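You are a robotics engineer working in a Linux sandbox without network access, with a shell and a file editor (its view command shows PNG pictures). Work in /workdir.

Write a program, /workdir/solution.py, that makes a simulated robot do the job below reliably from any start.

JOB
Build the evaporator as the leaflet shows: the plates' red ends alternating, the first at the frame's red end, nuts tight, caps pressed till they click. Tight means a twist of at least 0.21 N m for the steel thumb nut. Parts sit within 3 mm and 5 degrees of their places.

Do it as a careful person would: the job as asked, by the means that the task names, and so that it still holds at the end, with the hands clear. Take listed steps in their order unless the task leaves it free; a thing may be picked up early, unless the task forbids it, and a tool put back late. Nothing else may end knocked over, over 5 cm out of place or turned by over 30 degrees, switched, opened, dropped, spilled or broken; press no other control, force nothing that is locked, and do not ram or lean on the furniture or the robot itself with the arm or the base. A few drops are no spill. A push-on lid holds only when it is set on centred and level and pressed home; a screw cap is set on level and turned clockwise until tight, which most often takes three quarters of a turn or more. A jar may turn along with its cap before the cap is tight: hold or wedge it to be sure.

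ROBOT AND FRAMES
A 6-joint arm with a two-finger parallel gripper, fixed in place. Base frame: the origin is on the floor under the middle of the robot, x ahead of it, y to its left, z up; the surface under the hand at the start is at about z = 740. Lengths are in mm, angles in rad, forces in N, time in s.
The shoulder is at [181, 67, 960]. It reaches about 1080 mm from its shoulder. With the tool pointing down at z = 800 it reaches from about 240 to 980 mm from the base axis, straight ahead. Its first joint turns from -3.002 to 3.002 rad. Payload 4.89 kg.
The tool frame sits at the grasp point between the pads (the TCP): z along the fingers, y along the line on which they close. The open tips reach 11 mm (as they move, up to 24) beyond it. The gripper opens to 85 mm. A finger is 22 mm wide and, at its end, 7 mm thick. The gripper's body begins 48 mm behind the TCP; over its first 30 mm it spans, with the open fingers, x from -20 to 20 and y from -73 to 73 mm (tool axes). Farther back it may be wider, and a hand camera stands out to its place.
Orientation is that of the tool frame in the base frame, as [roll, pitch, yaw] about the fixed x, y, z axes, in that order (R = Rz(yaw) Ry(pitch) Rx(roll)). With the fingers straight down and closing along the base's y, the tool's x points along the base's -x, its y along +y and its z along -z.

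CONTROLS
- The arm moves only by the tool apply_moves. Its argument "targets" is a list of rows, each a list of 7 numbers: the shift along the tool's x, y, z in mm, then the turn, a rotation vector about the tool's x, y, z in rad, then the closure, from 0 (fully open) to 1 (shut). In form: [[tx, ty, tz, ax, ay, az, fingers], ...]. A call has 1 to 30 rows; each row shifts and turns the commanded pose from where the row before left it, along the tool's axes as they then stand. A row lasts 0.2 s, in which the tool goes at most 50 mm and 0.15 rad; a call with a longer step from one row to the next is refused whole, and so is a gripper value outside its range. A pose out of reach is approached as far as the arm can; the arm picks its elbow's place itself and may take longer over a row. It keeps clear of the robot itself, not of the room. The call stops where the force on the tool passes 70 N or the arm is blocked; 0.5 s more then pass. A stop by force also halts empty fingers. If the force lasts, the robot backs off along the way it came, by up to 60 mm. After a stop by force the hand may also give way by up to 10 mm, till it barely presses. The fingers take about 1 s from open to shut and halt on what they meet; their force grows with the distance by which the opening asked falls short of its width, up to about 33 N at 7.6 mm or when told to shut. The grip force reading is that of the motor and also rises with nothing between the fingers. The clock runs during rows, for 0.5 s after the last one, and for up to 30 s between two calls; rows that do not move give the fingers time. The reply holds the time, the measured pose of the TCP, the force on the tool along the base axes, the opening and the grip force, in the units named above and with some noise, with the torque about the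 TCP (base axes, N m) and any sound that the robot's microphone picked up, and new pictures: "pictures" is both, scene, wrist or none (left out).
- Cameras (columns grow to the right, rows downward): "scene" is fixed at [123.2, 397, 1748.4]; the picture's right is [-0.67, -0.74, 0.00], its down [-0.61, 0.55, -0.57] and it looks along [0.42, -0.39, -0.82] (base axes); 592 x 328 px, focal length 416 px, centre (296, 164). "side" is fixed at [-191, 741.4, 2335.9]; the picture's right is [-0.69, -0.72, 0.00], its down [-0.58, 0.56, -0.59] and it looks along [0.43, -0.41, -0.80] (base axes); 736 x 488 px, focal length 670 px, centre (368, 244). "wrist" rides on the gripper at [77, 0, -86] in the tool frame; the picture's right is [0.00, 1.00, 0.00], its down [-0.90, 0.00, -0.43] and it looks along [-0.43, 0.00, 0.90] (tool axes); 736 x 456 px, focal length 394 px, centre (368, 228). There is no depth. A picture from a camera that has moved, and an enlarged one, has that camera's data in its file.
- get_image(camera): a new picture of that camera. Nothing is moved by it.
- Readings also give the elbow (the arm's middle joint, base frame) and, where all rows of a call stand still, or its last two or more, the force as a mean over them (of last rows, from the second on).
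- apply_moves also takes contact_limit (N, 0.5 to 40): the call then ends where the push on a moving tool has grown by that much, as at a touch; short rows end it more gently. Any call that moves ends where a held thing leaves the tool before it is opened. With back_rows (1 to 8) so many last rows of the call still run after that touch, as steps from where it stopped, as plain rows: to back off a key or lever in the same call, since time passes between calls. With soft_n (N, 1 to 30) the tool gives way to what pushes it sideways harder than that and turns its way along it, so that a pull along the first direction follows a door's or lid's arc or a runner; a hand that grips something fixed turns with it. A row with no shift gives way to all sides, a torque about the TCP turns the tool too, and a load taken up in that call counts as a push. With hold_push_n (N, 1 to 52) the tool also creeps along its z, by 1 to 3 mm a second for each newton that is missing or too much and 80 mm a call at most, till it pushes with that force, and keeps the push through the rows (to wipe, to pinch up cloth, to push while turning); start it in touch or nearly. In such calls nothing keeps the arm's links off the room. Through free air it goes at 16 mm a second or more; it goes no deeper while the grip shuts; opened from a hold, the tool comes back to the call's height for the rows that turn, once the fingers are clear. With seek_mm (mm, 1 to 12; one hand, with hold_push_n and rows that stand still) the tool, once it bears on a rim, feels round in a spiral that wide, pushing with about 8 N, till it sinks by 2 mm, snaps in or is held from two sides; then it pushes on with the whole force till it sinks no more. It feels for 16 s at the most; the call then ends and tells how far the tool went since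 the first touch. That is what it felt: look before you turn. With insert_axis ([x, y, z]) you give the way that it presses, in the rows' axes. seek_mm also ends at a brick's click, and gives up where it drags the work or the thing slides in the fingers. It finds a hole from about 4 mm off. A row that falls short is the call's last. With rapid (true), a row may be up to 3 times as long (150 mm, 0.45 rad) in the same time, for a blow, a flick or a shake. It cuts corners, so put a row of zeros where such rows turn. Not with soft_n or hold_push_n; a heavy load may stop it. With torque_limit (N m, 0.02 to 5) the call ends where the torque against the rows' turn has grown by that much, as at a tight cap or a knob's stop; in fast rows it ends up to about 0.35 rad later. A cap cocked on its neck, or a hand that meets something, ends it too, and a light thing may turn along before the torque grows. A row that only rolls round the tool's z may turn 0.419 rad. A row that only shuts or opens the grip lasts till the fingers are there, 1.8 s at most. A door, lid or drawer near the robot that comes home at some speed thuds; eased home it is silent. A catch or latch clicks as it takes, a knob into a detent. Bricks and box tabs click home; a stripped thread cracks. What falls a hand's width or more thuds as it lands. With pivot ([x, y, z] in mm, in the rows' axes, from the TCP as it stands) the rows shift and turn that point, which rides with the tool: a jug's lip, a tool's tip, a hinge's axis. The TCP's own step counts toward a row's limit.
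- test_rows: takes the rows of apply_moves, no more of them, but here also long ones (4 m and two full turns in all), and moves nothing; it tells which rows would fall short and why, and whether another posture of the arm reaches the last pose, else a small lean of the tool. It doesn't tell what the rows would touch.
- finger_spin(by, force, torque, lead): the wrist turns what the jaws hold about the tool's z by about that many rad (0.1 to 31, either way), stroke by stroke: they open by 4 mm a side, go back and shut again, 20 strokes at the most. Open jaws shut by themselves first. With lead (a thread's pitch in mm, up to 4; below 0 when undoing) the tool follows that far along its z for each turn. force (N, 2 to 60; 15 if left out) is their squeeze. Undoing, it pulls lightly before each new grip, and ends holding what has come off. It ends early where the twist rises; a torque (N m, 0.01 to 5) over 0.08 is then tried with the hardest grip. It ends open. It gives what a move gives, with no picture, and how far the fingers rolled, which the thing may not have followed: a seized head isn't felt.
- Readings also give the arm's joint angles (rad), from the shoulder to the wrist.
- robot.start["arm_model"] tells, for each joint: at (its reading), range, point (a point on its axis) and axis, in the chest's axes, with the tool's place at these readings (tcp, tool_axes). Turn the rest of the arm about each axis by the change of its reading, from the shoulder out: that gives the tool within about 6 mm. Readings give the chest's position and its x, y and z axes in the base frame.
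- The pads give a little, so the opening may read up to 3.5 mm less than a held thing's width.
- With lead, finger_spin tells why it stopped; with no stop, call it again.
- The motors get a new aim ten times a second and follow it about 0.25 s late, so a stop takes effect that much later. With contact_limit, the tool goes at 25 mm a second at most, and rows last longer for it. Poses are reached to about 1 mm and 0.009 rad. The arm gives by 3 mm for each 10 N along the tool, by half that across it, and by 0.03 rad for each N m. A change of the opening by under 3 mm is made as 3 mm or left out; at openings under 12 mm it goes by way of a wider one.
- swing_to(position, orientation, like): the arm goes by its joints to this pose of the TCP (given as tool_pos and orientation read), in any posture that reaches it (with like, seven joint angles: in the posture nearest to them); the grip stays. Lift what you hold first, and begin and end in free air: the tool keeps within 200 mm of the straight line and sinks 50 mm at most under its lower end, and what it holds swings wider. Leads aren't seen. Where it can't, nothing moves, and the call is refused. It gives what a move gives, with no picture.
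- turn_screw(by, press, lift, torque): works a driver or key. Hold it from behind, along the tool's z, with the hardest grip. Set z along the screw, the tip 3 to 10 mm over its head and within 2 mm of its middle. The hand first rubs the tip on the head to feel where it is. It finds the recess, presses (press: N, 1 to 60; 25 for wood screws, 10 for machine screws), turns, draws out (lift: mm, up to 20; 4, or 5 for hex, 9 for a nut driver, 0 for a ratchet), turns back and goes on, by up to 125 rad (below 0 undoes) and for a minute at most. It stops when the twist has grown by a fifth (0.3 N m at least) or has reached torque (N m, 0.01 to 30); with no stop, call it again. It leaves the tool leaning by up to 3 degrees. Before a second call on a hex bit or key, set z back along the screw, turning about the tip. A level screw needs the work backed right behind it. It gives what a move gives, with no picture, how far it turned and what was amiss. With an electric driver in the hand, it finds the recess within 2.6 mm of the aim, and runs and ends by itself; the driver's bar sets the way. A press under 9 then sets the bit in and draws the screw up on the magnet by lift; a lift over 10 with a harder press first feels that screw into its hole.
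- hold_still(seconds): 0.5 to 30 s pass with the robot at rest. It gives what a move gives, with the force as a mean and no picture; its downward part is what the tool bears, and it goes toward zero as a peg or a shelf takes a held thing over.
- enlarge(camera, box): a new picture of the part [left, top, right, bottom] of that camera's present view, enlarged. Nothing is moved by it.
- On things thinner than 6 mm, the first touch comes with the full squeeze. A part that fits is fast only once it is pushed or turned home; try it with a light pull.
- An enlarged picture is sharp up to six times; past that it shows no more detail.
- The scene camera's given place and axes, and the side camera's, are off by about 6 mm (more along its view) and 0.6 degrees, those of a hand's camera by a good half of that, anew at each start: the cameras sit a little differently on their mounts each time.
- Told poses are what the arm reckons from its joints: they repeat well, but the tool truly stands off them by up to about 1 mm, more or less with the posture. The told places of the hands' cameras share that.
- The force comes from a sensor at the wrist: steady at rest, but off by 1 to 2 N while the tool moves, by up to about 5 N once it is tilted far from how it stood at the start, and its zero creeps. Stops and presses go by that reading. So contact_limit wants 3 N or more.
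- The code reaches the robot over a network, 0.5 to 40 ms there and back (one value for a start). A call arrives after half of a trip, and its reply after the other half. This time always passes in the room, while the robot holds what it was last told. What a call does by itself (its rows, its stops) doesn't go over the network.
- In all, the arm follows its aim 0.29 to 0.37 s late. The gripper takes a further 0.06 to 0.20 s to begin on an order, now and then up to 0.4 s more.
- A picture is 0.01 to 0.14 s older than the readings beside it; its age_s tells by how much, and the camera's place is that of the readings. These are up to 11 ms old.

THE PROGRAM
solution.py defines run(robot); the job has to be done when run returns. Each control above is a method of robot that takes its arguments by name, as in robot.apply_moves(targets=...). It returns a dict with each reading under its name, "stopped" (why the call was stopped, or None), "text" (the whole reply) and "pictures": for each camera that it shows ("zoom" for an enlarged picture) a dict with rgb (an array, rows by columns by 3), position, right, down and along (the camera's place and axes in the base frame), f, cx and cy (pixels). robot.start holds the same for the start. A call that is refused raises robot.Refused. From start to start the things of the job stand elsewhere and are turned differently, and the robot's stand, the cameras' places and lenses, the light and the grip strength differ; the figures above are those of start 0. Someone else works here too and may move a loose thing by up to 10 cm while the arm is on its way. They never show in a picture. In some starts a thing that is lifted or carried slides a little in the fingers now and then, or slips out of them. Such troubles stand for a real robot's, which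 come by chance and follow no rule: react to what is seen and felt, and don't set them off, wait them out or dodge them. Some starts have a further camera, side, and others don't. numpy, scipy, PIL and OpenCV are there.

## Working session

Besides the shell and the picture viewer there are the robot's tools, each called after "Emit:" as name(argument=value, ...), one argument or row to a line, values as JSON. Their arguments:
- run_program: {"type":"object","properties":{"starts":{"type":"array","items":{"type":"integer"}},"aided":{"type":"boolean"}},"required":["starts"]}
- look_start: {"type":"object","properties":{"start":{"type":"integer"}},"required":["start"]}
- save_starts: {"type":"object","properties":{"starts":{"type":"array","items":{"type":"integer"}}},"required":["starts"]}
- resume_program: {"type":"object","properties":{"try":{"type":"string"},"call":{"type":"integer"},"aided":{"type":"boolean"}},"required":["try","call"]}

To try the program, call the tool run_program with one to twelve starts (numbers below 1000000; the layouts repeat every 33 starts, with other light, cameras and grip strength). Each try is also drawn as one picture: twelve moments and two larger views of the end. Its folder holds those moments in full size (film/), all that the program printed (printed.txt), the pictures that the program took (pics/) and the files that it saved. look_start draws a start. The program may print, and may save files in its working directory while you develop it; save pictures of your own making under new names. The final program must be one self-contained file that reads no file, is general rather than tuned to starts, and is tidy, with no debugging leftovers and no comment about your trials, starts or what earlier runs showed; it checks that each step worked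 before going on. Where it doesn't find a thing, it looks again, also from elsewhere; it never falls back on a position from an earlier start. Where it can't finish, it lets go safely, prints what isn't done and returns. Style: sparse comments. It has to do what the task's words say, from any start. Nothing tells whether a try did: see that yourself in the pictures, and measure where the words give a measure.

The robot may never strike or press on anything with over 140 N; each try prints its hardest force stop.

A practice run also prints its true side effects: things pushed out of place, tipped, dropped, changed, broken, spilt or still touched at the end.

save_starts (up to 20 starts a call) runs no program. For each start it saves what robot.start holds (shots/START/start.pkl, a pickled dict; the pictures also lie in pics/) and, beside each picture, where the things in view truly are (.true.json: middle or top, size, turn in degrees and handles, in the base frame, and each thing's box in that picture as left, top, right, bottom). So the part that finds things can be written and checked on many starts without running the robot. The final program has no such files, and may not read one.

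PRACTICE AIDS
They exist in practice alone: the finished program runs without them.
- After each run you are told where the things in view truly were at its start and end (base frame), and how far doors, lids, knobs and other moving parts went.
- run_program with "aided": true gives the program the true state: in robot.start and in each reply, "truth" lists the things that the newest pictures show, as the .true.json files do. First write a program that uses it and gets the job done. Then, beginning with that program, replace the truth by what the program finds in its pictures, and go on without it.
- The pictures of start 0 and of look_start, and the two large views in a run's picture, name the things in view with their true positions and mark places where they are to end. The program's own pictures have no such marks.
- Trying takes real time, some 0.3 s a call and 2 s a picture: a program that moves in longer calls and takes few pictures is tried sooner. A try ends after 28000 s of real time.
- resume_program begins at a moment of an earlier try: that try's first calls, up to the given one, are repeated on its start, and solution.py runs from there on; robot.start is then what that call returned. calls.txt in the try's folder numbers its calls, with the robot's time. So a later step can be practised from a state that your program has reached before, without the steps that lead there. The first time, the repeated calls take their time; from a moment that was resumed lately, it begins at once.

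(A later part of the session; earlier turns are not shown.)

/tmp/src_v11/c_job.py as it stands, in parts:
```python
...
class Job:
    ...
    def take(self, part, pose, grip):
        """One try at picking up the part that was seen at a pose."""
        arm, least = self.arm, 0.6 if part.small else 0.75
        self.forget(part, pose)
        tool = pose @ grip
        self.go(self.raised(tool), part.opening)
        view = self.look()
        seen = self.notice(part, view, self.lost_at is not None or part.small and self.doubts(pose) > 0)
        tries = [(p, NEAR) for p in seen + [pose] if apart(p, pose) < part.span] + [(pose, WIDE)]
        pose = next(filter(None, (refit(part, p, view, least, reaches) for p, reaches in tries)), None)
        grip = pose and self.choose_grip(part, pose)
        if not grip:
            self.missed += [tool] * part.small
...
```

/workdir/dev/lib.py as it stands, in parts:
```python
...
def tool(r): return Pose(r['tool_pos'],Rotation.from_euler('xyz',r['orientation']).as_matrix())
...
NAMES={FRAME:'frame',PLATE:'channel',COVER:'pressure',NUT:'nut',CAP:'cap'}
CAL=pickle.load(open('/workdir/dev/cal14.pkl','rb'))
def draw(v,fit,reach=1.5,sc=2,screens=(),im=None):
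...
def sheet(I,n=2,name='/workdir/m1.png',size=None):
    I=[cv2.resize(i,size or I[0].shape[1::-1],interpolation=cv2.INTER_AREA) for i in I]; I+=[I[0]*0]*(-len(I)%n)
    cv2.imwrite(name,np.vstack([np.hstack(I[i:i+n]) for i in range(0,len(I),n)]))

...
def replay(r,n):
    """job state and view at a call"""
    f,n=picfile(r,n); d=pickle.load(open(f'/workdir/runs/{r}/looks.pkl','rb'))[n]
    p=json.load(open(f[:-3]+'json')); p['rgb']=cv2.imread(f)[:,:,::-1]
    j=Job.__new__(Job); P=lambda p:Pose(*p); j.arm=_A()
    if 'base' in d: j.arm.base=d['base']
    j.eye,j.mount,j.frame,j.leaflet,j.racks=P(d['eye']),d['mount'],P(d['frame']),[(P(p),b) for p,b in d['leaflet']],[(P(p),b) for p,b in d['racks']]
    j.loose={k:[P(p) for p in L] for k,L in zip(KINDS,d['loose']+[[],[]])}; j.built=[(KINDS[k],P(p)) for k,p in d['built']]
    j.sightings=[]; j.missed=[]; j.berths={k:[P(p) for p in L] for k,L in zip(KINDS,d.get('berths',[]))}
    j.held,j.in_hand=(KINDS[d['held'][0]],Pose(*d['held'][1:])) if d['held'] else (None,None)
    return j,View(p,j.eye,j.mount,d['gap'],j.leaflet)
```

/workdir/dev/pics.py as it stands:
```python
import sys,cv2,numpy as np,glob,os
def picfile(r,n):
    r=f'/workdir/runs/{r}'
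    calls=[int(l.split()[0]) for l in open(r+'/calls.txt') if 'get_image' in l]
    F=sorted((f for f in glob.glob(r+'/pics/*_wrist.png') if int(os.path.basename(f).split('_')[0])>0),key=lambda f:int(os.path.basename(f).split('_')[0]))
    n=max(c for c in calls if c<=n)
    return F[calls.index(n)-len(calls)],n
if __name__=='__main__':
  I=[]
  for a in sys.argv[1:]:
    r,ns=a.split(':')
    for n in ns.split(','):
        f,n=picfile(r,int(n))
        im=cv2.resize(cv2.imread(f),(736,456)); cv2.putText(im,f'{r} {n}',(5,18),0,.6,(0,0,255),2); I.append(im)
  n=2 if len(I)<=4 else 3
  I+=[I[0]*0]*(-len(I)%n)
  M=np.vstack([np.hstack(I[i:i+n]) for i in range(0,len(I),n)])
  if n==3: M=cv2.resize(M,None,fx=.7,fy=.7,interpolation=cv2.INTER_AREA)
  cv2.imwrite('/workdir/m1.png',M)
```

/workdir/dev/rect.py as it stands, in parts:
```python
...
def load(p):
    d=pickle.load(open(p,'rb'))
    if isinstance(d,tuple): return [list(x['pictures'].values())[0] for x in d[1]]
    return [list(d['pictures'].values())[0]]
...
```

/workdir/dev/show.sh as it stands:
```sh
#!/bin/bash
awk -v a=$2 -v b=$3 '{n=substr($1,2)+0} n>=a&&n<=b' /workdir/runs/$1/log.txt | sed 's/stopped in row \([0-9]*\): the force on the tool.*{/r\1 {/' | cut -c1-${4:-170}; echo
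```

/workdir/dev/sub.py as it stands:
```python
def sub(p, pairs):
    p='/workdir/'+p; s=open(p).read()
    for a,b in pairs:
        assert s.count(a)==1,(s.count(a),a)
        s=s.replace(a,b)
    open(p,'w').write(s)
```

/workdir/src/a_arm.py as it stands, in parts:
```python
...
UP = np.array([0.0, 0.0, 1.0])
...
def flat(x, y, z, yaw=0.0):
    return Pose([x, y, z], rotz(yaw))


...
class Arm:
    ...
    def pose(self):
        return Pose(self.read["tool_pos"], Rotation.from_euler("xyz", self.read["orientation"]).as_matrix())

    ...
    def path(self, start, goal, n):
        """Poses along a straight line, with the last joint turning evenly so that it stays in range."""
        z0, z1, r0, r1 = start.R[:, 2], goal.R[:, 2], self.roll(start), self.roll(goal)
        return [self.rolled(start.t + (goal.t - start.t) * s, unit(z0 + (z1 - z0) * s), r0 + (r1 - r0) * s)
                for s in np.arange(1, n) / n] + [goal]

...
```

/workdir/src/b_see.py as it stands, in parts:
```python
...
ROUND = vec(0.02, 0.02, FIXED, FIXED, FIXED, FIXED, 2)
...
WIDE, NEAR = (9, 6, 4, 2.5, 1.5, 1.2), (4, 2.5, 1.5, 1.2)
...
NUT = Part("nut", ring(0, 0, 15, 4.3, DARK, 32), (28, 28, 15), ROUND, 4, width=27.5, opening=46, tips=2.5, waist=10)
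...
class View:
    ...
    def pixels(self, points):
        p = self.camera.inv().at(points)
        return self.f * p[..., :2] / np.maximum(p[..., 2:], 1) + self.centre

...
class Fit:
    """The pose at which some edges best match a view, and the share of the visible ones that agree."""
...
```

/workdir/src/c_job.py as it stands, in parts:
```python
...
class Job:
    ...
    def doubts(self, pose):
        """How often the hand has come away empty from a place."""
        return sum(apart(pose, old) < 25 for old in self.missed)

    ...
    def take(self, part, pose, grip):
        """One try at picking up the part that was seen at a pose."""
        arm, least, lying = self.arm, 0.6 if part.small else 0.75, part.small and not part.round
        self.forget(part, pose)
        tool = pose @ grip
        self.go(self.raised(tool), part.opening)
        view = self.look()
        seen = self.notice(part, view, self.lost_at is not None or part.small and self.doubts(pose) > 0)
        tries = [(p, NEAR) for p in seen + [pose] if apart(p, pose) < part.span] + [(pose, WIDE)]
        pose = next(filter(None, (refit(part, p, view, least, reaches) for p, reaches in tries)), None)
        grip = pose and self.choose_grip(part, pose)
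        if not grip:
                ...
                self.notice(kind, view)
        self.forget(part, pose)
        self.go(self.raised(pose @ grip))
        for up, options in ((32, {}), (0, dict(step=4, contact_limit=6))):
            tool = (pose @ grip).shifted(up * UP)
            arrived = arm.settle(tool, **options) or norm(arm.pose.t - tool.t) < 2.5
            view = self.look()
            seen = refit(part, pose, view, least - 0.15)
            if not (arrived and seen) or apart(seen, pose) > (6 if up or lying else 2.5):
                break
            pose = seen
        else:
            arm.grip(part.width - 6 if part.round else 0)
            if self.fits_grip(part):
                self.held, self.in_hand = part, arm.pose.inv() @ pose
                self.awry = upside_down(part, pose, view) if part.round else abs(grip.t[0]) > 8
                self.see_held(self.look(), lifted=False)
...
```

```bash
cd /workdir; dev/show.sh 046_start80 470 1050 190 | grep -v "would meet\|      at " | head -60
```

```text
[470 648.3s] PUT ASIDE at [ 497.5 -540.7  875.2]
[471 648.3s]    frame True share 1.00 n 169 firm 67 z 796.1 off [1.16, 0.55, 0.1] moved [0.0, 0.0] -0.0
[473 649.6s]    frame True share 0.99 n 185 firm 64 z 795.9 off [1.21, 0.14, -0.1] moved [0.0, 0.0] -0.0
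[475 652.8s]    frame True share 1.00 n 207 firm 72 z 795.9 off [0.97, 0.6, -0.06] moved [0.0, 0.0] -0.0
[477 657.9s]    frame True share 0.99 n 172 firm 40 z 795.8 off [0.83, 0.11, -0.22] moved [0.0, 0.0] -0.0
[477 657.9s]  seated False share 0.28 n 15 firm 5 z 807.9 [-2.   0.2  0. ] r[-0.  0.  0.]
[483 675.2s] SEARCHED nut 6 [('lying nut', '[ 553.3 -577.9  740. ] y74.9 tilt0.0')]
[483 675.2s]  take lying nut [ 553.3 -577.9  740. ] y74.9 tilt0.0
[485 681.2s]  take -> False share 0.40 n 23 firm 10 z 740.0 gap 34.4 lean 0.40 roll 2.30
[487 687.5s] SEARCHED nut 2 [('nut', '[ 551.1 -575.2  740. ] y-0.0 tilt0.0')]
[487 687.5s]  take nut [ 551.1 -575.2  740. ] y-0.0 tilt0.0
[503 710.8s]  take -> False share 0.81 n 26 firm 11 z 740.0 gap 46.5 lean 0.20 roll -0.24
[505 712.2s] SEARCHED nut 2 [('nut', '[ 553.8 -578.3  740. ] y-0.0 tilt0.0')]
[505 712.2s]  take nut [ 553.8 -578.3  740. ] y-0.0 tilt0.0
[518 732.1s]  take -> False share 0.92 n 24 firm 9 z 740.0 gap 46.5 lean 0.20 roll -0.24
[527 756.2s] SEARCHED nut 9 [('nut', '[ 556.4 -578.6  740. ] y0.0 tilt0.0'), ('lying nut', '[ 540.9 -501.3  802. ] y134.0 tilt0.0')]
[527 756.2s]  take lying nut [ 540.9 -501.3  802. ] y134.0 tilt0.0
[529 762.1s]  take -> False share 0.28 n 19 firm 7 z 802.0 gap 34.7 lean 0.00 roll -0.19
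[594 840.6s] HUNCH (array([ 341.2, -670.5,  740. ]), 'in frame', array([168.5,  69. ,  -0. ]))
[603 872.6s] PUT ASIDE at [ 333.8 -676.2  865.2]
[628 938.8s] SEARCHED nut 25 [('nut', '[ 556.1 -579.9  740. ] y0.0 tilt0.0'), ('lying nut', '[ 517.4 -515.8  802. ] y77.2 tilt0.0')]
[628 938.8s]  take lying nut [ 517.4 -515.8  802. ] y77.2 tilt0.0
[630 944.8s]  take -> False share 0.06 n 4 firm 1 z 802.0 gap 34.7 lean 0.00 roll 0.75
[641 977.2s] SEARCHED nut 11 [('nut', '[ 556.1 -579.9  740. ] y0.0 tilt0.0'), ('nut', '[ 515.1 -539.3  802. ] y0.0 tilt0.0')]
[641 977.2s]  take nut [ 515.1 -539.3  802. ] y0.0 tilt0.0
[643 982.9s]  take -> False share 0.20 n 11 firm 1 z 802.0 gap 46.5 lean 0.01 roll -0.54
[654 1014.3s] SEARCHED nut 11 [('nut', '[ 556.1 -579.9  740. ] y0.0 tilt0.0'), ('nut', '[ 510.1 -532.8  802. ] y0.0 tilt0.0')]
[654 1014.3s]  take nut [ 510.1 -532.8  802. ] y0.0 tilt0.0
[656 1020.1s]  take -> False share 0.20 n 11 firm 2 z 802.0 gap 46.5 lean 0.01 roll 0.77
[703 1136.9s] SEARCHED nut 47 [('nut', '[ 515.  -539.6  802. ] y0.0 tilt0.0'), ('lying nut', '[ 520.9 -516.9  802. ] y-109.3 tilt0.0'), ('lying nut', '[ 552.2 -585.1  740. ] y-0.4 tilt0.0'),
[703 1136.9s]  take lying nut [ 541.9 -501.3  802. ] y133.2 tilt0.0
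[705 1144.1s]  take -> False share 0.21 n 12 firm 1 z 802.0 gap 35.3 lean 0.60 roll -1.53
[770 1224.3s] HUNCH (array([ 340.3, -670.6,  740. ]), 'in frame', array([169.3,  68.6,  -0. ]))
[778 1254.0s]    ! {'contact_limit': 6} [336.9, -677.7, 772.6] F [2.3, 0.4, 1.9] gap 43.7 r10 {}
[783 1261.1s] PUT ASIDE at [ 337. -678.  867.]
[819 1346.9s] SEARCHED nut 36 [('nut', '[ 556.  -579.8  740. ] y0.0 tilt0.0'), ('nut', '[ 515.3 -539.6  802. ] y0.0 tilt0.0'), ('nut', '[ 535.9 -513.9  802. ] y0.0 tilt0.0')]
[819 1346.9s]  take nut [ 515.3 -539.6  802. ] y0.0 tilt0.0
[821 1353.5s]  take -> False share 0.16 n 9 firm 2 z 802.0 gap 46.5 lean 0.00 roll 1.29
[821 1353.5s]  take nut [ 535.9 -513.9  802. ] y0.0 tilt0.0
[823 1358.3s]  take -> False share 0.22 n 12 firm 5 z 802.0 gap 46.5 lean 0.00 roll -0.63
[888 1514.6s] SEARCHED nut 65 [('nut', '[ 515.4 -539.7  802. ] y0.0 tilt0.0'), ('nut', '[ 555.1 -581.   740. ] y-0.0 tilt0.0'), ('lying nut', '[ 516.9 -515.5  802. ] y75.4 tilt0.0')]
[888 1514.6s]  take nut [ 555.1 -581.   740. ] y-0.0 tilt0.0
[895 1529.7s]    ! {'contact_limit': 6} [557.3, -580.8, 769.7] F [-0.1, 0.3, -0.1] gap 46.5 r10 {}
[897 1531.6s]  take -> False share 0.81 n 26 firm 11 z 740.0 gap 46.5 lean 0.20 roll -0.24
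[941 1636.3s] SEARCHED nut 44 [('nut', '[ 515.4 -539.7  802. ] y0.0 tilt0.0'), ('nut', '[ 553.2 -577.7  740. ] y0.0 tilt0.0'), ('lying nut', '[ 516.9 -515.5  802. ] y75.4 tilt0.0'), ('lying 
[941 1636.3s]  take lying nut [ 602.2 -382.2  740. ] y169.9 tilt0.0
[943 1641.6s]  take -> False share 0.16 n 11 firm 1 z 740.0 gap 34.7 lean 0.00 roll -0.64
[1008 1720.2s] HUNCH (array([ 548.2, -570.6,  740. ]), 'in frame', array([-59.4,  98.6,   0.1]))
[1025 1766.4s]    ! {'contact_limit': 4} [569.6, -292.3, 771.0] F [-0.8, -0.2, -0.9] gap 26.9 r9 {}
[1032 1776.7s] PUT ASIDE at [ 569.2 -292.2  874.5]
[1034 1779.3s] SEARCHED nut 2 [('nut', '[ 578.3 -284.   740. ] y0.0 tilt0.0')]
[1034 1779.3s]  take nut [ 578.3 -284.   740. ] y0.0 tilt0.0
[1046 1795.9s]    held True share 0.65 n 22 firm 8 z 739.9 moved [-0.05, -0.35, -0.0] [ 0.  0. -0.] gap 26.9
[1048 1800.8s]  take -> True share 0.65 n 22 firm 8 z 739.9 gap 26.9 lean 0.01 roll -0.85
[1048 1800.8s] STAND UP nut
```

```bash
cd /workdir; sed -n 486,505p runs/046_start80/calls.txt | tr '\n' ';'; cat > /tmp/q2.py <<'E'
import sys; sys.path.insert(0,'/workdir/dev')
from lib import *
r='046_start80'
looks=sorted(pickle.load(open(f'/workdir/runs/{r}/looks.pkl','rb')))
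I=[]
for n in looks:
    if 486<n<519 or 888<n<898:
        j,v=replay(r,n); p=flat(553,-577,740)
        f=Fit(NUT.edges,p,v,ROUND,WIDE[1:]); print(n,f.pose.t,f.share,v.tool.t)
        uv=v.pixels(p.t+10*UP)
        im=cv2.resize(cv2.getRectSubPix(np.clip(v.rgb[:,:,::-1]*150,0,255).astype(np.uint8),(200,200),(float(uv[0]),float(uv[1]))),(400,400)); cv2.putText(im,f'{n}',(2,14),0,.5,(0,0,255),1); I.append(im)
sheet(I,4)
E
python /tmp/q2.py
```

```text
486 687.5 s apply_moves;487 687.5 s get_image;488 693.3 s apply_moves;489 693.3 s get_image;490 697.4 s apply_moves;491 698.6 s apply_moves;492 699.6 s apply_moves;493 700.5 s apply_moves;494 701.5 s apply_moves;495 702.5 s apply_moves;496 703.5 s apply_moves;497 703.5 s get_image;498 706.0 s apply_moves;499 707.0 s apply_moves;500 708.0 s apply_moves;501 709.0 s apply_moves;502 709.0 s get_image;503 710.8 s apply_moves;504 712.2 s apply_moves;505 712.2 s get_image;487 [ 551.07 -575.18  740.  ] 1.0 [ 507.49 -530.11  990.64]
489 [ 551.39 -574.88  740.  ] 0.71875 [ 551.9  -576.16  872.97]
497 [ 551.02 -574.38  740.  ] 0.9375 [ 552.64 -576.12  799.4 ]
502 [ 554.08 -578.14  740.  ] 0.8125 [ 552.72 -575.88  768.17]
505 [ 553.76 -578.29  740.  ] 1.0 [ 513.37 -530.6   990.76]
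507 [ 553.41 -577.33  740.  ] 0.96875 [ 555.06 -580.02  873.11]
512 [ 553.88 -577.68  740.  ] 0.9375 [ 554.65 -578.69  799.32]
517 [ 556.37 -580.04  740.  ] 0.9230769230769231 [ 555.11 -579.81  767.76]
890 [ 555.67 -579.72  740.  ] 0.9642857142857143 [ 556.85 -582.3   873.25]
894 [ 555.69 -579.83  740.  ] 0.7666666666666667 [ 557.03 -581.2   800.77]
896 [ 553.69 -577.73  740.  ] 0.8125 [ 557.1  -581.16  769.92]
```

View /workdir/m1.png

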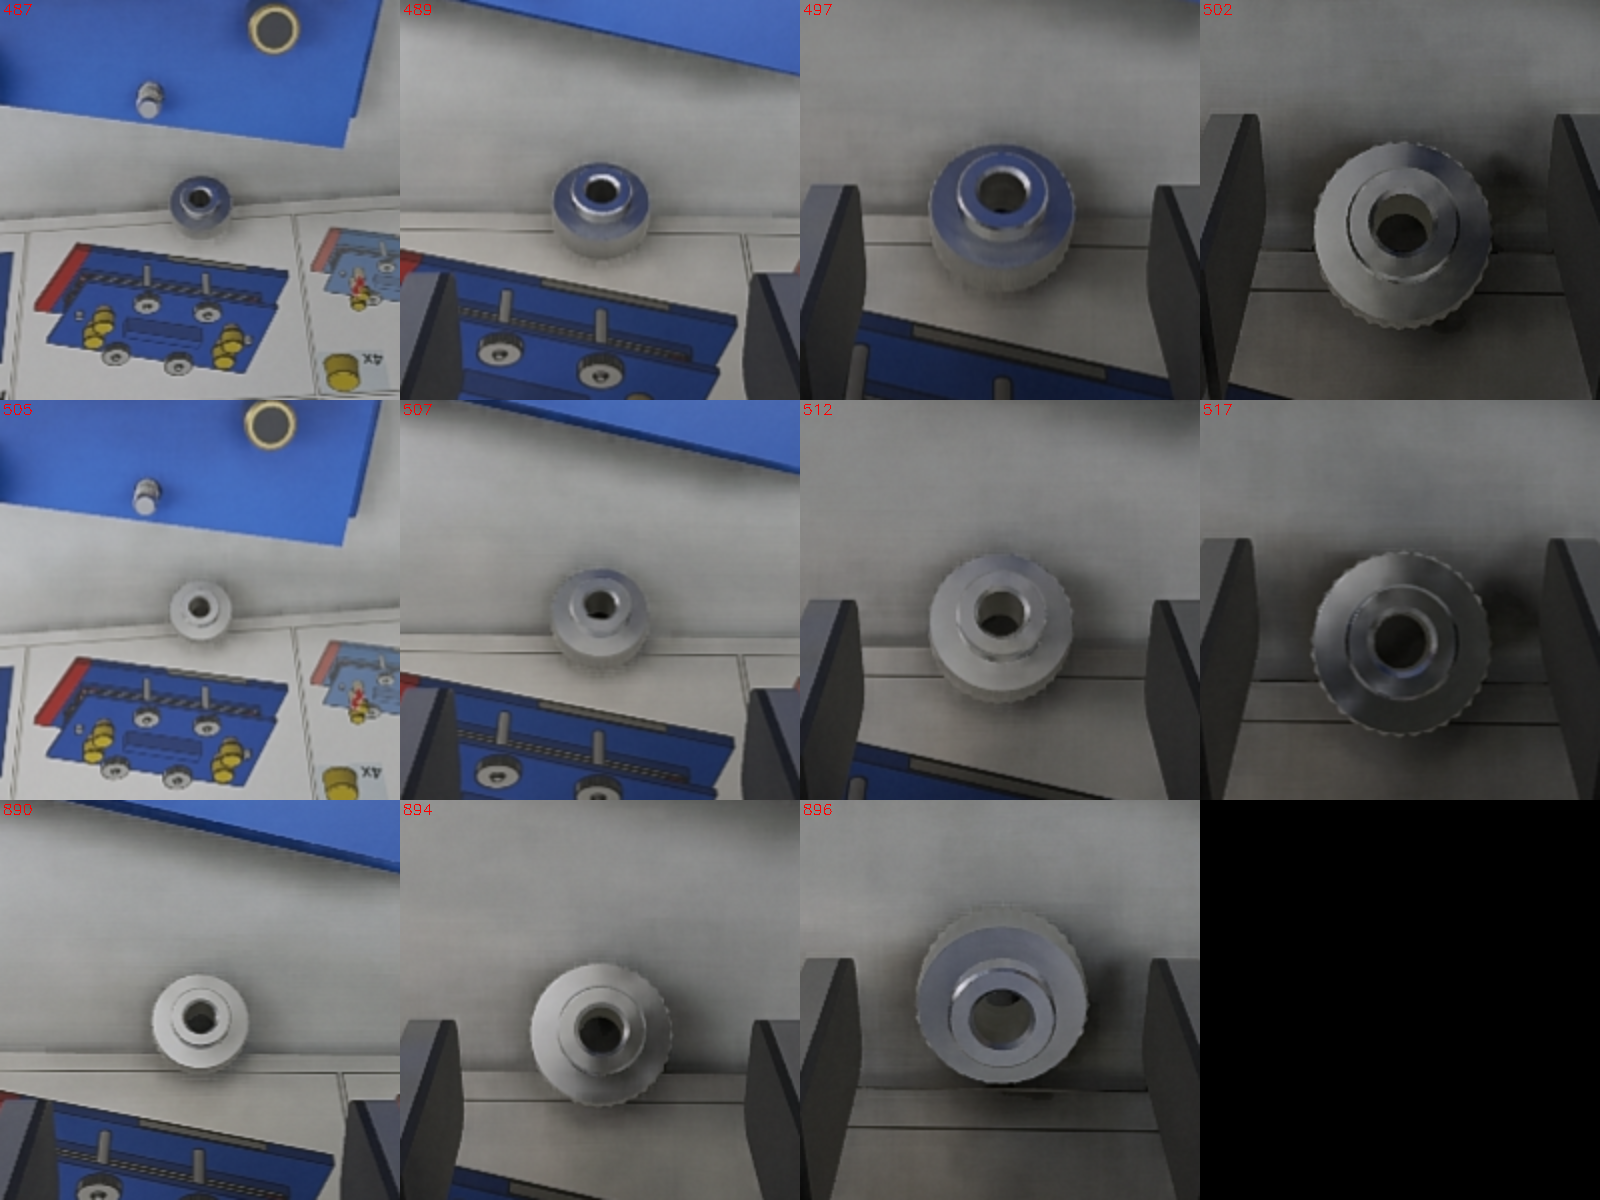

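```bash
cd /workdir; python - <<'E'
import sys; sys.path.insert(0,'/workdir/dev')
from sub import sub
sub('src/c_job.py',[("""        arm, least, lying = self.arm, 0.6 if part.small else 0.75, part.small and not part.round
""","""        arm, least = self.arm, 0.6 if part.small else 0.75
        may_settle = part.small and (not part.round or self.doubts(pose) > 0)
"""),("(6 if up or lying else 2.5)","(6 if up or may_settle else 2.5)")])
E
python dev/unused.py; mkdir -p /tmp/src_v12; cp src/*.py /tmp/src_v12/; python mk.py
```

```text
['_', '__init__', '__matmul__', 'run']
long lines []
1675 lines
```

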